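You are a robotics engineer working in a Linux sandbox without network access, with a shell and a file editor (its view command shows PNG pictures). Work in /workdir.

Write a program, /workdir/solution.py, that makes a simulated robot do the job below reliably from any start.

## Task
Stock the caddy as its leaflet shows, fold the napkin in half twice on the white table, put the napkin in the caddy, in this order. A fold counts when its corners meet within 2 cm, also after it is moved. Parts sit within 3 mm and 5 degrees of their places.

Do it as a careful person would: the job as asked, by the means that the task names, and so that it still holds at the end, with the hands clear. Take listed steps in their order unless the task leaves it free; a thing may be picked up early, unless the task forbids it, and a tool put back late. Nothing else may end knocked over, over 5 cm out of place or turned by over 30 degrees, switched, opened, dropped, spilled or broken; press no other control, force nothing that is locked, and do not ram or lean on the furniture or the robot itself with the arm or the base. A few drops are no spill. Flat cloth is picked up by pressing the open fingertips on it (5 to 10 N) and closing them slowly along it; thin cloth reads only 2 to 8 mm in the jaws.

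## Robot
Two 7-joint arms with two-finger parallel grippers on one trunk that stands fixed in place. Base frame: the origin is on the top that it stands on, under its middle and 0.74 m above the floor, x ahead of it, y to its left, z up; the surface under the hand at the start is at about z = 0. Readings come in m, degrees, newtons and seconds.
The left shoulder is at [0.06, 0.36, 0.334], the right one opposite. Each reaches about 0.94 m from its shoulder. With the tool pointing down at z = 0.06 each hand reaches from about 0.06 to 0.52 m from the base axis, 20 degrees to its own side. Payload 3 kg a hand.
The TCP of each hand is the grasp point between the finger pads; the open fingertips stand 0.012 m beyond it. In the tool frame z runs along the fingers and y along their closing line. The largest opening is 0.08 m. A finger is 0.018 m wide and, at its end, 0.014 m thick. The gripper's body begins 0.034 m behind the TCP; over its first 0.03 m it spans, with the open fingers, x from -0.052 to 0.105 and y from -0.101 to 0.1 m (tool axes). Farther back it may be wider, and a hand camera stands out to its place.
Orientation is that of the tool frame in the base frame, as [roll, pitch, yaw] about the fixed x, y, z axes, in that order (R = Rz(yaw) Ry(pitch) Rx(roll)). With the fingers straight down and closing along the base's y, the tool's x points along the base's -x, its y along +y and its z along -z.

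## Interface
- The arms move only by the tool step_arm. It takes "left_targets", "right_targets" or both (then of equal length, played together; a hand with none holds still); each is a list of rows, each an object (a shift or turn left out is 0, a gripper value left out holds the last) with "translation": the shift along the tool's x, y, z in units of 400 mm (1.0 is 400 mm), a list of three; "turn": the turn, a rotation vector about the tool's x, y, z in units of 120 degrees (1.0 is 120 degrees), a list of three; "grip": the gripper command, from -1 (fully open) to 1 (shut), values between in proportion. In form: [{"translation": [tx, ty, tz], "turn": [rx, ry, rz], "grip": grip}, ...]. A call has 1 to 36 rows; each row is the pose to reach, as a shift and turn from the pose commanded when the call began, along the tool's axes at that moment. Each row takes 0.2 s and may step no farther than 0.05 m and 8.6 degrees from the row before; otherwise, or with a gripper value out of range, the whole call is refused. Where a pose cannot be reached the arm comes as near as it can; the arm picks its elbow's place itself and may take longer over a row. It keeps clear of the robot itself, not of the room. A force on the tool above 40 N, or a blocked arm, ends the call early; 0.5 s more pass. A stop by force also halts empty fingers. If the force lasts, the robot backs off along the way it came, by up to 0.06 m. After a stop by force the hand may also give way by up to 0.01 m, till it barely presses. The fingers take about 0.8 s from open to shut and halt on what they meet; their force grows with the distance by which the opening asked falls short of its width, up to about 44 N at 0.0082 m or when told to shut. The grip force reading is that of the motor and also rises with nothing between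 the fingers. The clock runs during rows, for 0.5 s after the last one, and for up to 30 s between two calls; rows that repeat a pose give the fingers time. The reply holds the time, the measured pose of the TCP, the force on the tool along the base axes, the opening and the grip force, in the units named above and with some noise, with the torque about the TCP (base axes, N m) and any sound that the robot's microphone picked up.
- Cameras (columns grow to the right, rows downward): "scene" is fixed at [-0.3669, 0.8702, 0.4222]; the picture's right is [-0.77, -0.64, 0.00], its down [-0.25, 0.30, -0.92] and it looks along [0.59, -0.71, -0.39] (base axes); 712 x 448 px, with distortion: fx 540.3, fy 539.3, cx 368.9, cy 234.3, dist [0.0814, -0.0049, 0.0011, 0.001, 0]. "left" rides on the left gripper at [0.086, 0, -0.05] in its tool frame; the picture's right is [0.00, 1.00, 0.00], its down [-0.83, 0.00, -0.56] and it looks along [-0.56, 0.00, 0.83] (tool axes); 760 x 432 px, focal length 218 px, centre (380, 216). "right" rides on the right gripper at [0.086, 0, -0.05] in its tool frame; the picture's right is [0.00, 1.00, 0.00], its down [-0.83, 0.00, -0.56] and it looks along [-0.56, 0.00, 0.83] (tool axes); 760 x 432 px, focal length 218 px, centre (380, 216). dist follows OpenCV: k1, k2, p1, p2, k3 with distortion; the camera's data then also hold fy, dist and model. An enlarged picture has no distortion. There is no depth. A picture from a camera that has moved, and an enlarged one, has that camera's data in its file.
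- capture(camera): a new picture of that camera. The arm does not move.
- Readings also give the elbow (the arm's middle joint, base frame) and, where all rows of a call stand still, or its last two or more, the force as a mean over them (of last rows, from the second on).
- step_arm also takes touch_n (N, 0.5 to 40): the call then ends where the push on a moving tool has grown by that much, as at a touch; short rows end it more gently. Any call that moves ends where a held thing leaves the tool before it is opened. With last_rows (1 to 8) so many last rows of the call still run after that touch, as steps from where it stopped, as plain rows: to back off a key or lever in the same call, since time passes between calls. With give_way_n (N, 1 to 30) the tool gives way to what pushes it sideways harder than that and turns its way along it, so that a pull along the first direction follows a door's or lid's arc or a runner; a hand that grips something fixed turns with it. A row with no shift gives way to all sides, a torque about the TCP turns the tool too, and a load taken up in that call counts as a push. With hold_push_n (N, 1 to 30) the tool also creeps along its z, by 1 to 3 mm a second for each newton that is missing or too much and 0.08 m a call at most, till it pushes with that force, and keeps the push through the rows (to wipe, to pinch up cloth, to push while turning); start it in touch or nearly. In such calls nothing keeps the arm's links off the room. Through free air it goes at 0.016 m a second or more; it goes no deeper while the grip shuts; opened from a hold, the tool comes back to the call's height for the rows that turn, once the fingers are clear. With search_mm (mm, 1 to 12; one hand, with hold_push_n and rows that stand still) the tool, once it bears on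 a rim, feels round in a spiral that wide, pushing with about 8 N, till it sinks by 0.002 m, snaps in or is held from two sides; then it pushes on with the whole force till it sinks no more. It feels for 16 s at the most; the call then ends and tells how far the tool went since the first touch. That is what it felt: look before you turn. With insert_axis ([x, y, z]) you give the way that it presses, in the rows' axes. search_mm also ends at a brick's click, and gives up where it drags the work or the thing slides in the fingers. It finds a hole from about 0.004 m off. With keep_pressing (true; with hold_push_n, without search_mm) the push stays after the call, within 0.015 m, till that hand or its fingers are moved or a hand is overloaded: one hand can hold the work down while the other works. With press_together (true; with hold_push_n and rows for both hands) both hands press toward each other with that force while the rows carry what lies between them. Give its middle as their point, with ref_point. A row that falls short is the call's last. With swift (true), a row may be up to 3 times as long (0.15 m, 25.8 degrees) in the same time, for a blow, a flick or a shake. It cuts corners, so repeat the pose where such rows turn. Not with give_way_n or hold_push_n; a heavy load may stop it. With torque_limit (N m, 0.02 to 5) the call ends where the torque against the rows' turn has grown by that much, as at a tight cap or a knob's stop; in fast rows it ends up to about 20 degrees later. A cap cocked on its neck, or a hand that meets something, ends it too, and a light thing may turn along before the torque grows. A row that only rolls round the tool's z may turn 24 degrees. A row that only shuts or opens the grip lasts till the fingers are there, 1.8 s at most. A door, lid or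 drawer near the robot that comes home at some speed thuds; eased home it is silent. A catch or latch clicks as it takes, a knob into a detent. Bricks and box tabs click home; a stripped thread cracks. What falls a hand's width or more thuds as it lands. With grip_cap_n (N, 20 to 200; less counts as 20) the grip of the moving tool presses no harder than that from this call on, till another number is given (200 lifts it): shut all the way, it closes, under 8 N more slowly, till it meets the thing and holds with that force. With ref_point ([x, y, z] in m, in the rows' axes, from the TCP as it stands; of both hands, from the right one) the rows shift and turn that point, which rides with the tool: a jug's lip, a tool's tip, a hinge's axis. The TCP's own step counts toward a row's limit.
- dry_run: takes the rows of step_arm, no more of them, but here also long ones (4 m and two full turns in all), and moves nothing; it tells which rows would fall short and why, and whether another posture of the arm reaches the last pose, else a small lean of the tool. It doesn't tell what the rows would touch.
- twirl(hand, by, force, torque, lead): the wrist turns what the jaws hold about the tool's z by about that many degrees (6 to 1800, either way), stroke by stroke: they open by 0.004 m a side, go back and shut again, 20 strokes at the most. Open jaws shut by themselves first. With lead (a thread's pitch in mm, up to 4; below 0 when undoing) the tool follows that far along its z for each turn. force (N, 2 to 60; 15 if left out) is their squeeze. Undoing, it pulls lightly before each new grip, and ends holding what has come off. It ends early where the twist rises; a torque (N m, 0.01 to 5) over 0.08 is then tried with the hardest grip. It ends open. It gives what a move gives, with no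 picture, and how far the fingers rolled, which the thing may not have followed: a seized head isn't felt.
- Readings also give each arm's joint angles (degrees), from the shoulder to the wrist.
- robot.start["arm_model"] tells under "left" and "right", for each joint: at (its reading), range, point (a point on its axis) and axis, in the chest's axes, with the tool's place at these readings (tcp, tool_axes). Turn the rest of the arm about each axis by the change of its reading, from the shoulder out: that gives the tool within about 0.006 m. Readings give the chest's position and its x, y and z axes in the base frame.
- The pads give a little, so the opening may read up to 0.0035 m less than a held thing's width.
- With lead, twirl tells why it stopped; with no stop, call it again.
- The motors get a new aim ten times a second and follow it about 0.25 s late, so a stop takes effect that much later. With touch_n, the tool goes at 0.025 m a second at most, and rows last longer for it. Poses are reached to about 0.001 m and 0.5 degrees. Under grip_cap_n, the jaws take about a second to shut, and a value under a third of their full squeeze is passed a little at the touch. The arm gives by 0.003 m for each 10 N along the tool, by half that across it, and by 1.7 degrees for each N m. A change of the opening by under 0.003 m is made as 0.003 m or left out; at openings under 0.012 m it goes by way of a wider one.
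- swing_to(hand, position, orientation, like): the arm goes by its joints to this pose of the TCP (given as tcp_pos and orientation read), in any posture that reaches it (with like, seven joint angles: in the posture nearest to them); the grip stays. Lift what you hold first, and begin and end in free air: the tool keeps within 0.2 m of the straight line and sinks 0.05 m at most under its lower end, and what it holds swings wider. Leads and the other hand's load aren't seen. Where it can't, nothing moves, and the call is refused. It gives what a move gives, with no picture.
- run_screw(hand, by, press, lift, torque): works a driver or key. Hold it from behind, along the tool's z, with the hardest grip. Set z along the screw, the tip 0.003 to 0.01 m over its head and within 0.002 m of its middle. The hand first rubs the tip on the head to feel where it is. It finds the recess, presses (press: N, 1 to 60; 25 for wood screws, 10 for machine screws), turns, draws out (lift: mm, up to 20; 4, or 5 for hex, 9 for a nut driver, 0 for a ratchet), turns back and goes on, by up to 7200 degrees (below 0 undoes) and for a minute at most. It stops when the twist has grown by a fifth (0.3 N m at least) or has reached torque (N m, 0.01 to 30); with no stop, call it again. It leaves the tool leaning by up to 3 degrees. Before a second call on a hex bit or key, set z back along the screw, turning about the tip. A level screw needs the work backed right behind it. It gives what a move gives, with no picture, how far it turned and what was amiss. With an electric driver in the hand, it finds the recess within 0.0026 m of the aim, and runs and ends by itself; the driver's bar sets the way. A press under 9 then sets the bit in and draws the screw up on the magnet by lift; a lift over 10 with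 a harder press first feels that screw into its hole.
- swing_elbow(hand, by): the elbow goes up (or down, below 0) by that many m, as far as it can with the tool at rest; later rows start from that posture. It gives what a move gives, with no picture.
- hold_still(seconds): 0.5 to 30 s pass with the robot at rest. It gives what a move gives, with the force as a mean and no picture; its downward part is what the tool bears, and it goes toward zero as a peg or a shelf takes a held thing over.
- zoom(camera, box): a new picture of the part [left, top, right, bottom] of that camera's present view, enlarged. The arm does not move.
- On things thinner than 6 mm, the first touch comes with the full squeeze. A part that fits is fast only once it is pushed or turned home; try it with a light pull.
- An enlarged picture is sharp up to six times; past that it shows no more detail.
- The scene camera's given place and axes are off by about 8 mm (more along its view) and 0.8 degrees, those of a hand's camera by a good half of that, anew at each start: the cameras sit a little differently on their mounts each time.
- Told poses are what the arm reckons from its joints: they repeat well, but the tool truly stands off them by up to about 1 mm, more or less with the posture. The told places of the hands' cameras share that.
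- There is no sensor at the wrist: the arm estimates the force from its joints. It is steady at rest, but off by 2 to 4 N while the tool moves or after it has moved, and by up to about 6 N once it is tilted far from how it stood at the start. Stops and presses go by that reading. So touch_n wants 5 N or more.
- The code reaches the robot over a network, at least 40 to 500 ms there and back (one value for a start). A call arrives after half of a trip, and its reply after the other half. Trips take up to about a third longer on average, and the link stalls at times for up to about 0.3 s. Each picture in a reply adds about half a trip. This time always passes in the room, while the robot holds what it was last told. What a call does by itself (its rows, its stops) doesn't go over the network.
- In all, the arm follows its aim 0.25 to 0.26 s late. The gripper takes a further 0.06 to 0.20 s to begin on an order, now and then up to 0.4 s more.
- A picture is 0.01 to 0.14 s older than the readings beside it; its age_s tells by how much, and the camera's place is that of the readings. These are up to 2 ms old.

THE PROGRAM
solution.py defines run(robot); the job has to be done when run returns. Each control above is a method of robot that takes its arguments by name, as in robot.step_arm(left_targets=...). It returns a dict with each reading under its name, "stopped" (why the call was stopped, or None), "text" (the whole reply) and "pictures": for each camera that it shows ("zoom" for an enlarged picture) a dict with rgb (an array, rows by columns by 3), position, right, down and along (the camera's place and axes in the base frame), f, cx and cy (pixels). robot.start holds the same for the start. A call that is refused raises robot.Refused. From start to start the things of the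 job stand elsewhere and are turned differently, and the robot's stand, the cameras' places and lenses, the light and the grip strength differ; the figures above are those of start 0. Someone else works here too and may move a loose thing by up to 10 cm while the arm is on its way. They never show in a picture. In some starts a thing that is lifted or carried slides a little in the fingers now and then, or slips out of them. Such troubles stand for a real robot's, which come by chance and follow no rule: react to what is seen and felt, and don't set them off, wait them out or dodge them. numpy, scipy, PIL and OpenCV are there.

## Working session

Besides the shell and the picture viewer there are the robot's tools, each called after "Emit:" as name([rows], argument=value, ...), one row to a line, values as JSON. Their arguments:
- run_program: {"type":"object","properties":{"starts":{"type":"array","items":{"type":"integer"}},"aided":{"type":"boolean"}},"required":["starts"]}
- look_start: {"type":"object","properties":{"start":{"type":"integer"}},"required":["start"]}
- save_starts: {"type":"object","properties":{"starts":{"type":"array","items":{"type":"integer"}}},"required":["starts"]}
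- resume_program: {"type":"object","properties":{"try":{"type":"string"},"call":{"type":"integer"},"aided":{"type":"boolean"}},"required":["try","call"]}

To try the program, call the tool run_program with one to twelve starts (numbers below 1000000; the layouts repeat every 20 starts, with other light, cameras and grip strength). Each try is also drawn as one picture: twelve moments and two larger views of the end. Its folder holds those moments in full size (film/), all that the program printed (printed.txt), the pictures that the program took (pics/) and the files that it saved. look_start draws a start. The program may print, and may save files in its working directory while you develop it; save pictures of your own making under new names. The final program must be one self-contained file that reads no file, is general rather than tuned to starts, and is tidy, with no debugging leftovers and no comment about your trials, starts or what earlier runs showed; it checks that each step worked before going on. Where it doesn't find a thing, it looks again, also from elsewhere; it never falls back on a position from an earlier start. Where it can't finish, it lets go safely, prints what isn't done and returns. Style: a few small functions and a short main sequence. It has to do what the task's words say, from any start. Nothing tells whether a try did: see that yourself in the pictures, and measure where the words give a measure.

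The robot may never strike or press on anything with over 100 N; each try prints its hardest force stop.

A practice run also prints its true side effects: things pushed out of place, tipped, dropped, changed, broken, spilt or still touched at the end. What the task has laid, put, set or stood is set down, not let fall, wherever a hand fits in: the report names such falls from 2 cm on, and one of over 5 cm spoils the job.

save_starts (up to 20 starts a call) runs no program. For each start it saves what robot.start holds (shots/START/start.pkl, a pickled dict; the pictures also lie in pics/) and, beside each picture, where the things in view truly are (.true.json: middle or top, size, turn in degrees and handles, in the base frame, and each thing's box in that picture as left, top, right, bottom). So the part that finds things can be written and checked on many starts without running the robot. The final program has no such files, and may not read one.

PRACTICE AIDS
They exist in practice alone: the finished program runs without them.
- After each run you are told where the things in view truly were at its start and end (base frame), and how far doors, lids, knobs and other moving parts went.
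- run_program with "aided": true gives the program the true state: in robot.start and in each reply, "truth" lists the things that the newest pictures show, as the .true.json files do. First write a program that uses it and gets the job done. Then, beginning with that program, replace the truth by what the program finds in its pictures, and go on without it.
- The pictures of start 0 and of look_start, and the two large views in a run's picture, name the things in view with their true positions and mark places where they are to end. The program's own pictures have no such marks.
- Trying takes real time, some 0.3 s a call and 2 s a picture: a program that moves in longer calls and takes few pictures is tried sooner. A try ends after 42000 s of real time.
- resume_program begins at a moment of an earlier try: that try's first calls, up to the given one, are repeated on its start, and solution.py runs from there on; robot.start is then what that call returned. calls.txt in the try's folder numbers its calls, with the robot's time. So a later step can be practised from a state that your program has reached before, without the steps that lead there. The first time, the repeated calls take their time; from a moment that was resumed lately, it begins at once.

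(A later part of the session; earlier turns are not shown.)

View /workdir/view/m.jpg

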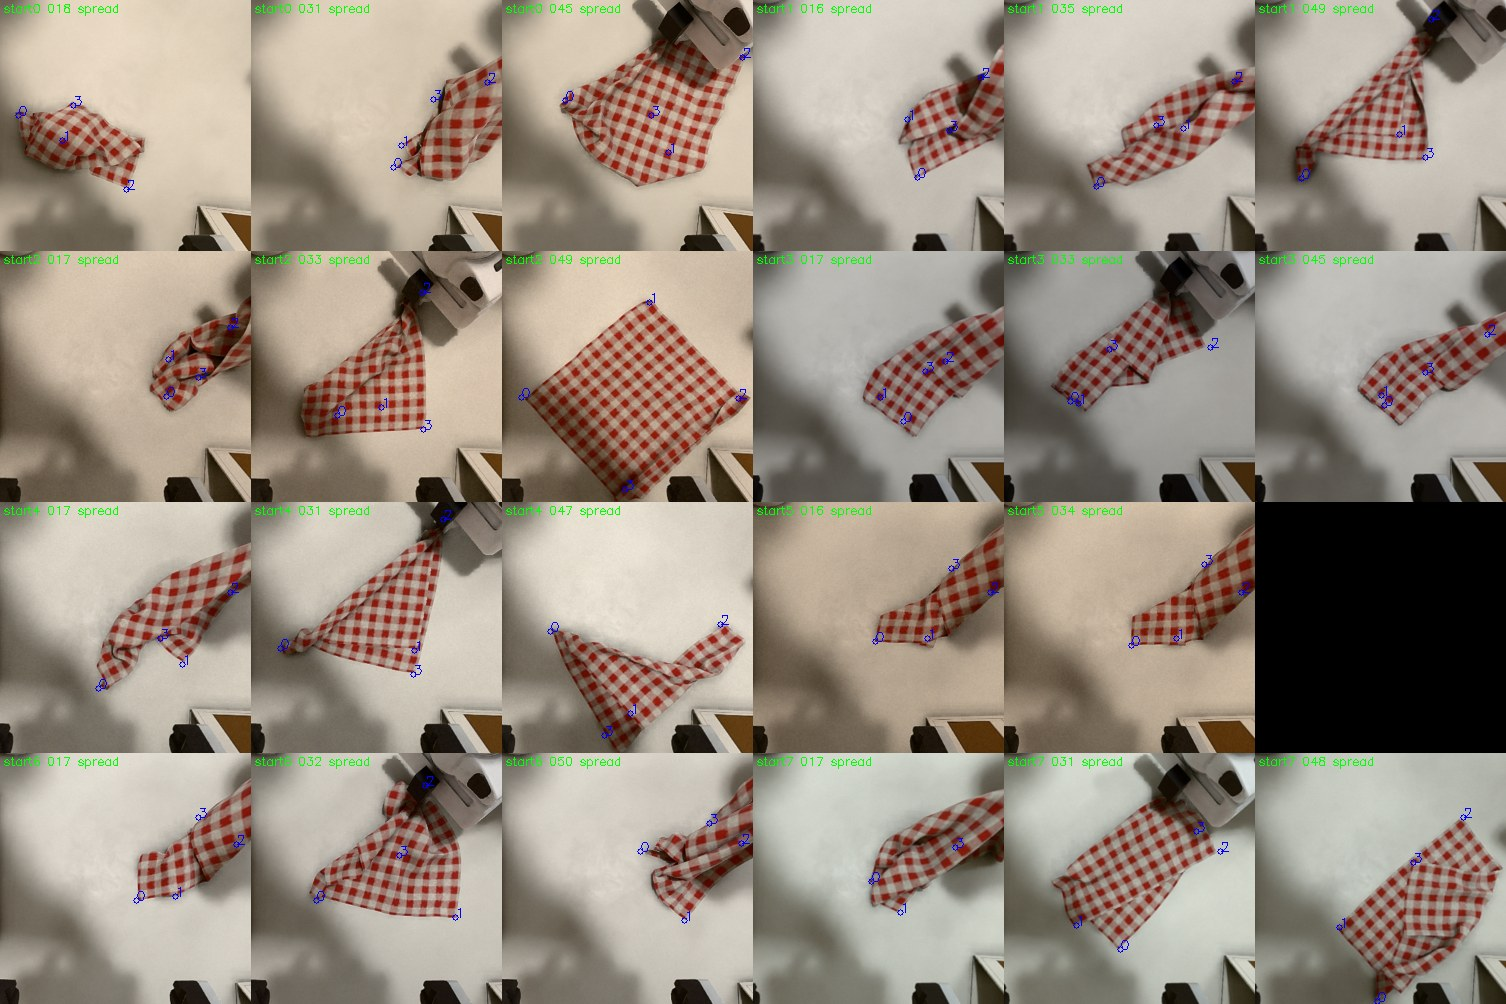

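```bash
cd /workdir && ls && wc -l src/*.py exp/*.py
```

```text
__pycache__
build.sh
cs.sh
dry.py
ev.sh
exp
jl.py
kin.py
mont.py
off.py
pics
pr.sh
runs
sh.sh
shots
solution.py
sq.py
src
st.py
start0
tools_truth.py
view
viz.py
  214 src/10_motion.py
   79 src/20_sight.py
   52 src/30_parts.py
  106 src/35_partsight.py
  156 src/40_stock.py
   69 src/50_clothsight.py
  117 src/60_cloth.py
   27 exp/cl.py
   45 exp/dev.py
   60 exp/e12.py
   21 exp/e14.py
   23 exp/e15.py
   24 exp/e16.py
   17 exp/fold.py
    2 exp/mounts.py
 1012 total
```

```bash
cd /workdir && cat src/00*.py src/10_motion.py src/20_sight.py
```

```text
"""Stocks the table caddy as its leaflet shows, folds the napkin in half twice and lays it in the caddy."""
from collections import namedtuple
from itertools import combinations, product

import cv2
import numpy as np
from scipy import ndimage
from scipy.optimize import least_squares
from scipy.spatial.transform import Rotation

SIDE = {"left": 1, "right": -1}
UP = np.array([0.0, 0.0, 1.0])
WIDEST = 0.08
FLIP = Rotation.from_euler("y", 180, degrees=True)


class Trouble(Exception):
    """A step did not work."""


def at(spot, z):
    return np.array([spot[0], spot[1], z], float)


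def towards(degrees):
    angle = np.radians(degrees)
    return np.stack([np.cos(angle), np.sin(angle)], -1)


def heading(vector):
    return np.degrees(np.arctan2(vector[1], vector[0]))


def length(vector):
    return np.linalg.norm(vector, axis=-1)


def wrapped(degrees, middle=0.0, period=360.0):
    return (degrees - middle + period / 2) % period - period / 2 + middle


# ---------------------------------------------------------------- arms

class Pose(namedtuple("Pose", "x y z yaw tilt lean", defaults=(0.0, 0.0))):
    """Fingers down. Yaw 0 has the camera on the robot's side, tilt raises the camera, lean tips the hand sideways."""

    @property
    def place(self):
        return np.array(self[:3])

    @property
    def spot(self):
        return np.array(self[:2])

    @property
    def turn(self):
        return Rotation.from_euler("xyz", [self.lean, self.tilt, self.yaw], degrees=True) * FLIP

    def height(self, z):
        return self._replace(z=z)

    def shifted(self, across=(0.0, 0.0), up=0.0):
        return self._replace(x=self.x + across[0], y=self.y + across[1], z=self.z + up)

    def leaning(self, bearing, angle):
        """The same place and yaw, with the wrist tipped by that angle towards the bearing."""
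        tilt, lean = angle * towards(self.yaw - bearing)
        return self._replace(tilt=tilt, lean=lean)


class Linkage:
    """One arm's kinematics, to tell beforehand what posture a move leads to."""

    def __init__(self, hand, start):
        self.side = SIDE[hand]
        self.model = {key: np.array(value) for key, value in start["arm_model"][hand].items()}
        self.chest = np.array(start["chest position"]), np.array(start["chest axes"]).T
        self.shoulder = (self.chest[0] + self.chest[1] @ self.model["point"][0])[:2]

    def forward(self, joints):
        model, (shift, turn), axes, points = self.model, self.chest, [], []
        spins = Rotation.from_rotvec(model["axis"] * (joints - model["at"])[:, None], degrees=True).as_matrix()
        for axis, point, spin in zip(model["axis"], model["point"], spins):
            axes.append(turn @ axis)
            points.append(turn @ point + shift)
            shift, turn = shift + turn @ (point - spin @ point), turn @ spin
        return turn @ model["tcp"] + shift, turn @ model["tool_axes"].T, np.array(axes), np.array(points)

    def solve(self, joints, pose, rounds=3):
        joints, place, turn = np.array(joints, float), pose.place, pose.turn.as_matrix()
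        for _ in range(rounds):
            tcp, tool, axes, points = self.forward(joints)
            miss = np.r_[place - tcp, Rotation.from_matrix(turn @ tool.T).as_rotvec()]
            slope = np.vstack([np.cross(axes, tcp - points).T, axes.T])
            step = np.degrees(slope.T @ np.linalg.solve(slope @ slope.T + 1e-5 * np.eye(6), miss))
            joints += step / max(1.0, np.abs(step).max() / 20)
        return joints

    def middle_yaw(self, spot):
        return heading(spot - self.shoulder) + self.side * self.model["range"][6].mean()

    def unwound(self, pose):
        """The same pose with its yaw counted the way round that the wrist can turn."""
        return pose._replace(yaw=wrapped(pose.yaw, self.middle_yaw(pose.spot)))

    def easy_posture(self, pose):
        """Joint angles for a pose with the elbow straight up."""
        pose, bearing = self.unwound(pose), heading(pose.spot - self.shoulder)
        joints = np.array([-self.side * bearing, 10, 0, 120, 0, 50, self.side * (pose.yaw - bearing)])
        for _ in range(4):
            joints[0], joints[2] = joints[0] + joints[2] / 2, joints[2] / 2
            joints = self.solve(joints, pose, 5)
        return joints

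    def follows(self, joints, poses, spare=0.5):
        """Whether the arm gets through the poses with its joints off their ends and its elbow tucked in."""
        low, high = self.model["range"].T
        for pose in poses:
            joints = self.solve(joints, pose)
            tcp, _, _, points = self.forward(joints)
            if (length(tcp - pose.place) > 0.003 or min(*(joints - low), *(high - joints)) < spare
                    or self.side * (points[3][1] - self.shoulder[1]) > 0.17):
                return False
        return True


def between(routes, speed=0.2):
    """Cuts routes of equally many poses, one for each hand, into rows."""
    routes = np.array(routes, float)
    rows = []
    for first, last in zip(routes.swapaxes(0, 1), routes.swapaxes(0, 1)[1:]):
        step = last - first
        count = int(max(length(step[:, :3]).max() / (0.2 * speed), length(step[:, 3:]).max() / 7.5)) + 1
        rows += [first + step * (row + 1) / count for row in range(count)]
    return [[Pose(*pose) for pose in track] for track in np.swapaxes(rows, 0, 1)]


class Arms:
    """The robot's controls in base coordinates, with its newest readings."""

    def __init__(self, robot):
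        self.robot = robot
        self.now = dict(robot.start)
        self.links = {hand: Linkage(hand, robot.start) for hand in SIDE}
        self.mount = np.zeros(6)

    def call(self, name, **arguments):
        try:
            reply = getattr(self.robot, name)(**arguments)
        except self.robot.Refused as refusal:
            raise Trouble(f"{name} was refused: {refusal}") from None
        self.now.update(reply)
        return reply

    def pose(self, hand):
        turn = Rotation.from_euler("xyz", self.now[hand + "_orientation"], degrees=True)
        lean, tilt, yaw = (turn * FLIP).as_euler("xyz", degrees=True)
        return self.links[hand].unwound(Pose(*self.now[hand + "_tcp_pos"], yaw, tilt, lean))

    def gap(self, hand):
        return self.now[hand + "_finger_gap"]

    def rows(self, hand, poses, gaps):
        here = self.pose(hand)
        back = here.turn.inv()
        rows = [{"translation": (back.apply(pose.place - here.place) / 0.4).tolist(),
                 "turn": ((back * pose.turn).as_rotvec(degrees=True) / 120).tolist()} for pose in poses]
        for row, gap in zip(rows, gaps):
            row["grip"] = float(np.clip(1 - 2 * gap / WIDEST, -1, 1))
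        return rows

    def travel(self, routes, speed=0.2, gap=None, **options):
        """Takes the hands together through their poses on straight lines."""
        lines = [[self.pose(hand), *map(self.links[hand].unwound, route)] for hand, route in routes.items()]
        tracks = dict(zip(routes, between(lines, speed)))
        for hand, track in tracks.items():
            if not self.links[hand].follows(self.now[hand + "_joint angles"], track):
                raise Trouble(f"the {hand} arm cannot make a move safely")
        for first in range(0, len(track), 36):
            reply = self.call("step_arm", **options, **{
                hand + "_targets": self.rows(hand, track[first:first + 36], [] if gap is None else [gap])
                for hand, track in tracks.items()})
            if "out of reach" in reply["text"] or reply["stopped"] and "touch_n" not in options:
                raise Trouble(f"a move ended early: {reply['stopped'] or 'out of reach'}")
            if reply["stopped"]:
                break
        return reply

    def move(self, hand, *route, **options):
        return self.travel({hand: route}, **options)

    def settle(self, hand, *route, **options):
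        """A move that takes out what the arm falls short by at its end."""
        if len(route) > 1 or length(self.pose(hand).place - route[0].place) > 0.002:
            self.move(hand, *route, **options)
        for _ in range(2):
            if length(self.pose(hand).spot - route[-1].spot) > 0.0004:
                self.move(hand, route[-1])

    def swing(self, hand, pose):
        """Goes through free air by the joints, which also brings the elbow back up."""
        try:
            self.call("swing_to", hand=hand, position=pose.place.tolist(),
                      orientation=pose.turn.as_euler("xyz", degrees=True).tolist(),
                      like=self.links[hand].easy_posture(pose).tolist())
        except Trouble:
            print('   swing refused',hand,np.round(pose,2)) #DEBUG
            self.move(hand, pose)
        if length(self.pose(hand).place - pose.place) > 0.01:
            raise Trouble(f"the {hand} arm did not get where it was sent")

    def grip(self, hands, gaps, **options):
        targets = {hand + "_targets": self.rows(hand, [self.pose(hand)] * len(gaps), gaps) for hand in hands}
        return self.call("step_arm", **targets, **options)


# ---------------------------------------------------------------- sight

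EYE = np.array([0.086, 0.0, -0.05])
EYE_AXES = np.array([[0.0, 1.0, 0.0], [-0.827, 0.0, -0.562], [-0.562, 0.0, 0.827]])
FOCAL, FRAME = 218, np.array([760, 432])


class View:
    """A hand camera's picture. The mount is the camera's shift and turn from its told pose, in its own axes."""

    def __init__(self, picture, mount):
        self.rgb = np.asarray(picture["rgb"], np.float32)
        self.white = np.median(self.rgb[self.rgb[..., 2] >= np.percentile(self.rgb[..., 2], 85)], 0)
        self.told = np.array(picture["position"]), np.array([picture[key] for key in ("right", "down", "along")])
        self.focal, self.centre = picture["f"], np.array([picture["cx"], picture["cy"]])
        self.remount(mount)

    def remount(self, mount):
        place, axes = self.told
        self.place = place + mount[:3] @ axes
        self.axes = Rotation.from_rotvec(mount[3:]).as_matrix() @ axes

    def pixels(self, points):
        seen = (points - self.place) @ self.axes.T
        return seen[..., :2] / np.maximum(seen[..., 2:], 1e-3) * self.focal + self.centre

    def spots(self, pixels, z):
        """Where the rays through these pixels meet a level plane."""
        rays = (pixels - self.centre) / self.focal @ self.axes[:2] + self.axes[2]
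        return self.place[:2] + rays[..., :2] * ((z - self.place[2]) / rays[..., 2])[..., None]


class Chart:
    """A level plane of a view redrawn from straight above, rows along x and columns along y."""

    def __init__(self, view, middle, reach, z, step=0.001):
        self.origin, self.step = np.asarray(middle) - reach, step
        count = int(2 * reach / step) + 1
        self.grid = self.origin + step * np.dstack(np.indices((count, count)))
        pixels = view.pixels(np.dstack([self.grid, np.full((count, count), z)]))
        self.rgb = cv2.remap(view.rgb, pixels.astype(np.float32), None, cv2.INTER_LINEAR)
        self.logs = np.log((cv2.GaussianBlur(self.rgb, (0, 0), 1) + 6) / (view.white + 6))

    @property
    def shades(self):
        """Red over green, green over blue and brightness, as logarithms that are zero for white."""
        return np.dstack([-np.diff(self.logs), self.logs[..., 1]])

    def outline(self, mask):
        contours, _ = cv2.findContours(mask.astype(np.uint8), cv2.RETR_EXTERNAL, cv2.CHAIN_APPROX_NONE)
        return self.origin + self.step * max(contours, key=cv2.contourArea)[:, 0, ::-1]

    def read(self, layer, spots):
        cells = np.clip(np.round((spots - self.origin) / self.step).astype(int), 0, len(layer) - 1)
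        return layer[cells[..., 0], cells[..., 1]]


def disc(radius):
    return cv2.getStructuringElement(cv2.MORPH_ELLIPSE, (2 * radius + 1,) * 2)


def opened(mask, radius):
    return cv2.morphologyEx(mask.astype(np.uint8), cv2.MORPH_OPEN, disc(radius))


def closed(mask, radius):
    return cv2.morphologyEx(mask.astype(np.uint8), cv2.MORPH_CLOSE, disc(radius))


def look(arms, middle, reach, z):
    """The right hand's picture of a level disc, enlarged as far as that allows."""
    pose = arms.pose("right")
    rim = np.array([at(middle + reach * way, z) for way in towards(np.arange(0, 360, 15))])
    seen = (pose.turn.inv().apply(rim - pose.place) - EYE) @ EYE_AXES.T
    pixels = np.clip(seen[:, :2] / np.maximum(seen[:, 2:], 0.01) * FOCAL + FRAME / 2, 0, FRAME).round()
    reply = arms.call("zoom", camera="right", box=[int(edge) for edge in (*pixels.min(0), *pixels.max(0))])
    return View(reply["pictures"]["zoom"], arms.mount)cat: 'src/00*.py': No such file or directory
```

```bash
cd /workdir && cat src/50_clothsight.py src/60_cloth.py
```

```text
# ---------------------------------------------------------------- seeing the napkin

CLOTH, CHECKS = 0.33, 0.03
Tip = namedtuple("Tip", "spot inward merit")


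class Napkin:
    """The checked cloth as it lies in a chart."""

    def __init__(self, chart):
        red, yellow, _ = np.moveaxis(chart.shades, 2, 0)
        self.chart, self.dye = chart, red - 0.6 * np.maximum(yellow, 0)
        patches, count = ndimage.label(closed(opened(self.dye > 0.09, 1), 10))
        checks = ndimage.sum_labels(self.dye > 0.5, patches, np.arange(count + 1))
        if checks[1:].max(initial=0) < 1000:
            raise Trouble("the napkin is not in sight")
        self.mask = ndimage.binary_fill_holes(patches == 1 + checks[1:].argmax())
        self.outline = chart.outline(self.mask)
        self.area = self.mask.sum() * chart.step ** 2
        self.middle = chart.grid[self.mask].mean(0)

    def tips(self):
        """The outline's sharp points."""
        around = towards(np.arange(0, 360, 5)) * np.array([0.02, 0.028, 0.036])[:, None, None]
        covered = self.chart.read(self.mask, self.outline[:, None, None] + around)
        angles = 360 * covered.mean((1, 2))
        tips = []
        for index in np.argsort(angles):
            spot = self.outline[index]
            if angles[index] < 150 and all(length(spot - tip.spot) > 0.03 for tip in tips):
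                tips.append(self.tip(spot, heading(around[covered[index]].sum(0)), angles[index]))
        return tips

    def tip(self, spot, inward, angle):
        """The merit is high at the cloth's own corners: a right angle with the checks running along both edges."""
        near = self.mask & (length(self.chart.grid - spot) < 0.045)
        spots, shade = self.chart.grid[near], self.chart.logs[near][:, 1]
        bearings = inward + np.arange(-12, 13)
        waves = [np.exp(2j * np.pi / CHECKS * spots @ towards(bearings + side).T) for side in (45, -45)]
        weaves = np.abs((shade - shade.mean()) @ waves).min(0) / (len(shade) * shade.std())
        return Tip(spot, inward, weaves.max() - abs(angle - 88) / 150)

    def corner(self, spot, bearing):
        """Where the two hems meet that lead away from near the spot, one along the bearing and one to its left."""
        axes = towards(np.array([bearing, bearing + 90]))
        return np.percentile(self.outline[length(self.outline - spot) < 0.045] @ axes.T, 10, axis=0) @ axes

    def hems(self, tip):
        """The two edges that leave a tip: the heading of each, how far it runs straight, and the heading into the cloth."""
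        spots = self.outline - tip.spot
        for side in (1, -1):
            edge = spots[side * spots @ towards(tip.inward + 90) > 0]
            way, through = cv2.fitLine(np.float32(edge[np.abs(length(edge) - 0.04) < 0.028]), cv2.DIST_L2, 0, 0, 0).reshape(2, 2)
            bearing = wrapped(heading(way), tip.inward + 45 * side, 180)
            runs = np.arange(0.02, 0.2, 0.004)
            line = through + (runs - through @ towards(bearing))[:, None] * towards(bearing)
            straight = length(line[:, None] - edge).min(1) < 0.006
            yield bearing, runs[np.r_[straight[:-1], False].argmin()], bearing - 90 * side

    def nearest(self, spot):
        return self.outline[length(self.outline - spot).argmin()]

    def bears(self, pose, width):
        """How much of the worse placed fingertip would stand on cloth."""
        along, across = np.meshgrid(np.linspace(-0.008, 0.008, 5), width / 2 + np.linspace(0.001, 0.013, 5))
        pad = along[..., None] * towards(pose.yaw) + across[..., None] * towards(pose.yaw + 90)
        return min(self.chart.read(self.mask, pose.spot + side * pad).mean() for side in (1, -1))


# ---------------------------------------------------------------- handling the napkin

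# The part of the table that both hands reach, and the heading along which they draw the cloth side by side.
BENCH, AHEAD = np.array([0.38, -0.135]), 40
BENCH_AXES = towards(np.array([AHEAD, AHEAD + 90]))
ASIDE = {"left": Pose(0.33, 0.14, 0.25, -45), "right": Pose(0.5, -0.45, 0.27, 0)}
OVERVIEW = Pose(0.48, -0.21, 0.29, 0, 30)


def bench(ahead, left):
    return BENCH + (ahead, left) @ BENCH_AXES


def see_napkin(arms):
    arms.swing("right", OVERVIEW)
    return Napkin(Chart(look(arms, BENCH, 0.28, 0), BENCH, 0.3, 0.002))


def can_pinch(arms, hand, spot):
    """Nearer to its shoulder an arm is too stiff to press lightly."""
    return 0.395 < length(spot - arms.links[hand].shoulder) < 0.76


def has_cloth(arms, hand):
    return 0.0011 < arms.gap(hand) < 0.014


def pinch(arms, grasps, width, push=8):
    """Presses the open fingertips on the cloth and shuts them slowly along it."""
    for hand, grasp in grasps.items():
        if not can_pinch(arms, hand, grasp.spot):
            raise Trouble(f"the {hand} hand cannot pinch the napkin where it lies")
        arms.swing(hand, grasp.height(0.13))
    arms.travel({hand: [grasp.height(0.05), grasp.height(0.019)] for hand, grasp in grasps.items()}, gap=width)
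    for hand in grasps:
        gaps = [width] * 5
        for _ in range(3):
            gaps += [*np.linspace(gaps[-1], 0, int(gaps[-1] / 0.0034) + 1)[1:-1], 0]
            if "left the tool" not in str(arms.grip([hand], gaps, hold_push_n=push)["stopped"]):
                break
            gaps = [arms.gap(hand)]
        print('   pinch',hand,vu(grasps[hand].spot),round(grasps[hand].yaw),arms.gap(hand),arms.now['time_s'],arms.now['stopped'] or '') #DEBUG
        if not has_cloth(arms, hand):
            raise Trouble(f"the {hand} fingers did not catch the cloth")


def let_go(arms, hands):
    arms.grip(hands, [0.04])
    arms.travel({hand: [arms.pose(hand).shifted(up=0.04)] for hand in hands})
    arms.travel({hand: [arms.pose(hand).shifted(up=0.07)] for hand in hands}, gap=WIDEST)
    if "left" in hands:
        arms.swing("left", ASIDE["left"])


def draw_out(arms):
    """Lets the cloth hang from the left hand and trails its lowest corner over the table."""
    far = Pose(*bench(0.075, -0.17), 0.485, CONE_YAW).leaning(AHEAD + 90, 25)
    arms.move("left", arms.pose("left").shifted(up=0.12), far.shifted(0.015 * BENCH_AXES[1]))
    arms.move("left", far, speed=0.01)
    arms.move("left", Pose(*bench(0.07, 0.1), 0.2, CONE_YAW), Pose(*bench(0.07, 0.2), 0.16, CONE_YAW), speed=0.13)


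def lay_taut(arms, first, last, left):
    """Lifts the cloth with both hands, pulls it taut between them and draws it out from the first line to the last."""
    def abreast(slack, *path):
        half = max(length(arms.pose("left").place - arms.pose("right").place) - slack, 0.22) / 2
        return {hand: [Pose(*bench(ahead, left + side * min(half, 0.225)), z, AHEAD - 90) for ahead, z in path]
                for hand, side in SIDE.items()}

    way, drop = np.sign(last - first), abs(last - first) - 0.05
    aloft = 0.04, drop + 0.1
    arms.travel({hand: [arms.pose(hand).shifted(up=0.08), *route] for hand, route in abreast(0.02, aloft).items()})
    arms.travel(abreast(-0.15, aloft), speed=0.025, touch_n=5)
    print('   taut %.3f'%length(arms.pose("left").spot - arms.pose("right").spot),[arms.gap(h) for h in SIDE]) #DEBUG
    arms.travel(abreast(0.008, aloft, (first, drop + 0.06), (first + way * 0.04, drop), (last - way * 0.06, 0.04),
                        (last, 0.02)), speed=0.15)


def open_corners(napkin):
    """The two trailing corners, if the napkin lies open on the bench."""
    tips = [min(napkin.tips(), key=lambda tip: length(tip.spot - bench(-CLOTH / 2, side * CLOTH / 2))) for side in (1, -1)]
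    hem = tips[0].spot - tips[1].spot
    print('   open? area %.2f hem %.3f %d merits'%(napkin.area/CLOTH**2,length(hem),heading(hem)-90-AHEAD),[round(float(t.merit),2) for t in tips]) #DEBUG
    if napkin.area < 0.76 * CLOTH ** 2 or abs(length(hem) - CLOTH) > 0.025 or min(tip.merit for tip in tips) < 0.15:
        return None
    return {"left": napkin.corner(tips[0].spot, heading(hem) - 180), "right": napkin.corner(tips[1].spot, heading(hem) - 90)}


def hem_grasps(napkin, tip):
    """For both edges at a tip, how far it runs straight and a pinch that closes along it."""
    for bearing, run, inward in napkin.hems(tip):
        spot = napkin.nearest(tip.spot + np.clip(run - 0.04, 0.042, 0.045) * towards(bearing))
        yield run, Pose(*(spot + 0.013 * towards(inward)), 0, inward)


def outermost(napkin, bearing):
    return max(napkin.tips(), key=lambda tip: tip.spot @ towards(bearing))


def pinch_right(arms, grasp):
    pinch(arms, {"right": grasp._replace(yaw=wrapped(grasp.yaw, AHEAD - 10, 180))}, 0.048)


def open_out(arms):
    """With a hem in the left hand. Laid along its diagonal, the cloth bares the opposite hem for the right hand."""
    draw_out(arms)
    napkin = see_napkin(arms)
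    grasps = hem_grasps(napkin, outermost(napkin, AHEAD - 90))
    pinch_right(arms, max((can_pinch(arms, "right", grasp.spot), run, grasp) for run, grasp in grasps)[2])
    lay_taut(arms, 0.17, -0.07, 0.03)
    let_go(arms, ["right"])
    napkin = see_napkin(arms)
    (_, grasp), _ = hem_grasps(napkin, outermost(napkin, AHEAD - 20))
    pinch_right(arms, grasp)
    lay_taut(arms, -0.15, 0.165, -0.015)
```

```bash
cd /workdir && cat exp/dev.py exp/cl.py exp/fold.py exp/e16.py; cat sq.py off.py ev.sh st.py
```

```text
import time, pickle
np.set_printoptions(precision=4, suppress=True, linewidth=200)
LOG=[]
_call=Arms.call
STD=('time_s','left_','right_','chest','left j','right j')
def _dbg(self,name,**kw):
    if self.now['time_s']>CAP: raise RuntimeError('cap')
    r=_call(self,name,**kw)
    LOG.append((name,kw,{k:v for k,v in self.now.items() if k not in('pictures','arm_model')}))
    if name in('step_arm','hold_still','swing_to','swing_elbow') and VERB:
        hs=[h for h in SIDE if h+'_targets' in kw or kw.get('hand')==h] or SIDE
        extra=' | '.join(l for l in r['text'].split('\n') if not l.startswith(STD))
        opt={k:v for k,v in kw.items() if 'targets' not in k and k not in('position','orientation','like','hand','insert_axis')}
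        print(f"#{len(LOG)} t={r['time_s']}",*[f"{h[0]} {self.pose(h).place} {np.round(self.pose(h)[3:]).astype(int)} F{r[h+'_ft_force']} g{self.gap(h)}/{r[h+'_grasp_force']}" for h in hs],opt or '',extra[:170])
    return r
Arms.call=_dbg
VERB=False
CAP=200
def dump():
    pickle.dump(LOG,open('log.pkl','wb'))
def truth(arms,name):
    return [t for t in arms.now.get('truth',[]) if t['name']==name]
def run(robot):
    t=time.time()
    try: main(Arms(robot))
    except Exception as e:
        import traceback; print('EXC',repr(e),[(f.name,f.lineno) for f in traceback.extract_tb(e.__traceback__)])
    finally:
        dump(); print('real',time.time()-t, time.strftime('%H:%M:%S')); print('.\n'*3+' '*2500)
KEYS= [(0.5487, -0.1106, 0.3148), (0.5551, -0.0698, 0.2702), (0.5526, -0.0891, 0.3403), (0.5119, -0.0772, 0.2455), (0.6273, -0.0347, 0.3399), (0.5533, -0.0859, 0.2898), (0.4854, -0.0008, 0.3099), (0.5508, -0.1007, 0.2924), (0.5492, -0.1087, 0.2578), (0.5919, -0.1164, 0.2392), (0.5491, -0.1075, 0.2732), (0.5564, -0.0925, 0.2858), (0.4851, -0.0014, 0.3195), (0.5563, -0.06, 0.2754), (0.567, -0.0413, 0.3465), (0.4853, -0.0061, 0.2427), (0.523, -0.022, 0.3162), (0.5816, -0.1031, 0.344), (0.5497, -0.1054, 0.3307), (0.55, -0.1029, 0.328)]
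def which(a):
    d=np.linalg.norm(np.array(KEYS)-a.pose('left').place,axis=1)
    return int(d.argmin()) if d.min()<0.002 else None
META=[]
def note(a,kind,part=None):
    META.append((len(LOG),kind,part,a.now.get('truth'))); pickle.dump(META,open('meta.pkl','wb'))

def P(*v): return np.array(v,float)
def nap(a):
    t=truth(a,'napkin')
    if t:
        c=np.array(t[0]['own_corners'])
        print('   napkin',t[0]['own_corners'],t[0]['lies_open'],t[0]['top_z'])
        return c

def P(*v): return np.array(v,float)
def vu(p): return np.round(1000*(np.array(p)[...,:2]-BENCH)@BENCH_AXES.T).astype(int).tolist()
def nap(a,tag=''):
    t=truth(a,'napkin')
    if t:
        c=np.array(t[0]['own_corners'])
        print('   T',tag,vu(c),'z',np.round(c[:,2]*1000).astype(int),'open',t[0]['lies_open'],'top',t[0]['top_z'])
        return c
def gaps(c,tag=''):
    if c is not None: print('   GAPS',tag,{f'{i}{j}':int(1000*length(c[i]-c[j])) for i,j in combinations(range(4),2) if length(c[i]-c[j])<0.12})
_look=look
KIND=['survey']
def look(a,*x):
    v=_look(a,*x); note(a,KIND[0])
    if KIND[0]!='survey': nap(a,KIND[0])
    return v
def shot(a,tag,cam='right',box=None):
    a.call('zoom',camera=cam,box=box) if box else a.call('capture',camera=cam)
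    note(a,tag); return nap(a,tag)
def corners(a):
    t=truth(a,'napkin'); return np.array(t[0]['own_corners']) if t else None
def draglay(a,h,d,drop,run,z1=0.02):
    p=a.pose(h)
    return [p.height(drop+0.03).shifted(-0.02*d),p.height(drop+0.03).shifted((run-drop-0.05)*d),p.height(drop-0.02).shifted((run-drop+0.02)*d),p.height(0.035).shifted((run-0.025)*d),p.height(z1).shifted(run*d)]
def begin(a):
    s=which(a); a.mount=np.array(MOUNTS[s]); a.swing('left',ASIDE['left']); return s
def folds(a,n,w1,w2,off):
    print('PARAM',w1,w2,off)
    q=open_corners(n); y=heading(q['left']-q['right']); U,V=towards(y),towards(y-90)
    print('   corners',vu(q['left']),vu(q['right']))
    g={h:Pose(*(n.nearest(q[h]+0.165*V)-SIDE[h]*0.022*U),0,y-180) for h in ('right','left')}
    pinch(a,g,w1); shot(a,'pinch1')
    a.travel({h:draglay(a,h,V,0.175-w1/2,0.14-((g['left'].spot+g['right'].spot)/2-BENCH)@V) for h in SIDE},speed=0.12)
    let_go(a,list(SIDE))
    KIND[0]='fold1'; n=see_napkin(a); gaps(corners(a),'1')
    m,size,ang=cv2.minAreaRect(np.float32(n.outline)); y=wrapped(ang,y,90); U,V=towards(y),towards(y-90)
    print('   rect',vu(m),np.round(size,3),round(y))
    pinch(a,{'right':Pose(*(m-off*V),0,y-90)},w2); shot(a,'pinch2')
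    r=draglay(a,'right',U,0.18-w2/2,0.06,0.024)
    a.move('right',*r[:2],speed=0.12); shot(a,'hang','scene',[330,80,530,206])
    a.move('right',*r[2:],speed=0.12); shot(a,'laid')
    let_go(a,['right'])
    KIND[0]='fold2'; n=see_napkin(a); gaps(corners(a),'2')
def main(a):
    global CONE_YAW,CAP
    CAP=190
    s=begin(a); KIND[0]='spread'
    CONE_YAW=(-50,-140)[s//4]; side=s%4==3
    print('CONE',CONE_YAW,'side',side)
    for k in range(4):
        try:
            if not has_cloth(a,'left'):
                n=see_napkin(a); a.swing('right',ASIDE['right'])
                t=max((t for t in n.tips() if can_pinch(a,'left',t.spot)),key=lambda t:t.merit)
                G=list(hem_grasps(n,t))
                pinch(a,{'left':(G[side] if k==0 else max(G))[1]},0.048)
            open_out(a)
            let_go(a,list(SIDE)); n=see_napkin(a)
            if open_corners(n):
                CAP=a.now['time_s']+75
                return folds(a,n,(0.05,0.07)[s%2],*((0.07,0),(0.07,0.03),(0.07,0.05),(0.055,0.03))[s//2%4])
        except Trouble as e:
            print('TROUBLE',e)
            if KIND[0]!='spread': return
            let_go(a,['right'] if has_cloth(a,'left') else list(SIDE))
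        if a.now['time_s']>85: return
        a.swing('right',ASIDE['right'])
from viz import *
def seq(d,kinds=None,sel=slice(None),reach=0.3,step=0.002,mid=(0.38,-0.135)):
    ims=[]
    for k,p,f,tr in [m for m in metas(d) if m[0]!='survey' and (kinds is None or m[0] in kinds)][sel]:
        v=View(loadpic(f),np.zeros(6)); c=Chart(v,mid,reach,0.002,step)
        im=np.ascontiguousarray(c.rgb.astype(np.uint8))
        for t in [t for t in tr or [] if t['name']=='napkin']:
            for i,q in enumerate(t['own_corners']):
                cv2.circle(im,px(c,q),3,(0,0,255),1); cv2.putText(im,str(i),px(c,q),0,0.45,(0,0,255),1)
        cv2.putText(im,d.split('_')[-1]+' '+f.split('/')[-1][:3]+' '+k,(3,12),0,0.4,(0,255,0),1); ims.append(im)
    return ims
import glob,pickle,json,sys,time
for f in sorted(glob.glob('src/[0-8]*.py')): exec(compile(open(f).read(),f,'exec'))
np.set_printoptions(precision=2,suppress=True,linewidth=200)
START=pickle.load(open('shots/0/start.pkl','rb'))
LK={h:Linkage(h,START) for h in SIDE}
def loadpic(f):
    from PIL import Image
    p={k:(np.array(v) if isinstance(v,list) else v) for k,v in json.load(open(f[:-4]+'.json')).items()}
    p['rgb']=np.array(Image.open(f).convert('RGB'));return p
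def metas(d):
    fs={int(f.split('/')[-1].split('_')[0]):f for f in glob.glob(d+'/pics/*.png')}
    L=pickle.load(open(d+'/log.pkl','rb')); pics=[i+1 for i,l in enumerate(L) if l[0] in('zoom','capture')]
    fs=dict(zip(pics,[fs[k] for k in sorted(fs) if k][-len(pics):]))
    return [(kind,part,fs[n],tr) for n,kind,part,tr in pickle.load(open(d+'/meta.pkl','rb'))]
exec(open('exp/mounts.py').read())
def vu(p): return np.round(1000*(np.array(p)[...,:2]-BENCH)@BENCH_AXES.T).astype(int).tolist()
#!/bin/bash
for d in runs/$1*; do echo -n "== ${d#*start} "; grep -E -v "^[. ]*$|^   T |real|${NO:-XXXX}" $d/printed.txt | sed -E "s/ +/ /g; s/[{}']//g; s/ pinch //; s/left/L/; s/right/R/; s/, /,/g; s/True/T/g; s/False/F/g; s/\(run,[0-9]+\),//; s/TROUBLE the/!/; s/ fingers did not catch the cloth/ miss/; s/ hand cannot pinch the napkin where it lies/ reach/; s/; the commanded.*//" | cut -c1-200 | tr '\n' ';' | cut -c1-${X:-700}; echo; done
import pickle,sys,glob,re
for d in sorted(glob.glob(f'runs/{sys.argv[1]}*')):
    L=pickle.load(open(d+'/log.pkl','rb')); out=[]
    for i,(n,kw,r) in enumerate(L):
        if n in('step_arm','swing_to') and r.get('stopped') and 'touch_n' not in kw:
            h=[h for h in('left','right') if h+'_targets' in kw or kw.get('hand')==h][0]
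            m=re.search(r'row (\d+)',r['text']); f=re.search(r'hardest at (\d+)',r['text'])
            out.append(f"#{i+1}{h[0]}{'P' if 'hold_push_n' in kw else ''} r{m and m.group(1)}/{len(kw.get(h+'_targets',[]))} z{r[h+'_tcp_pos'][2]:.3f} g{r[h+'_finger_gap']:.3f} {str(r['stopped'])[:12]} {f and f.group(1)}")
    print(d,len(out),out[:int(sys.argv[2]) if len(sys.argv)>2 else 6])
```

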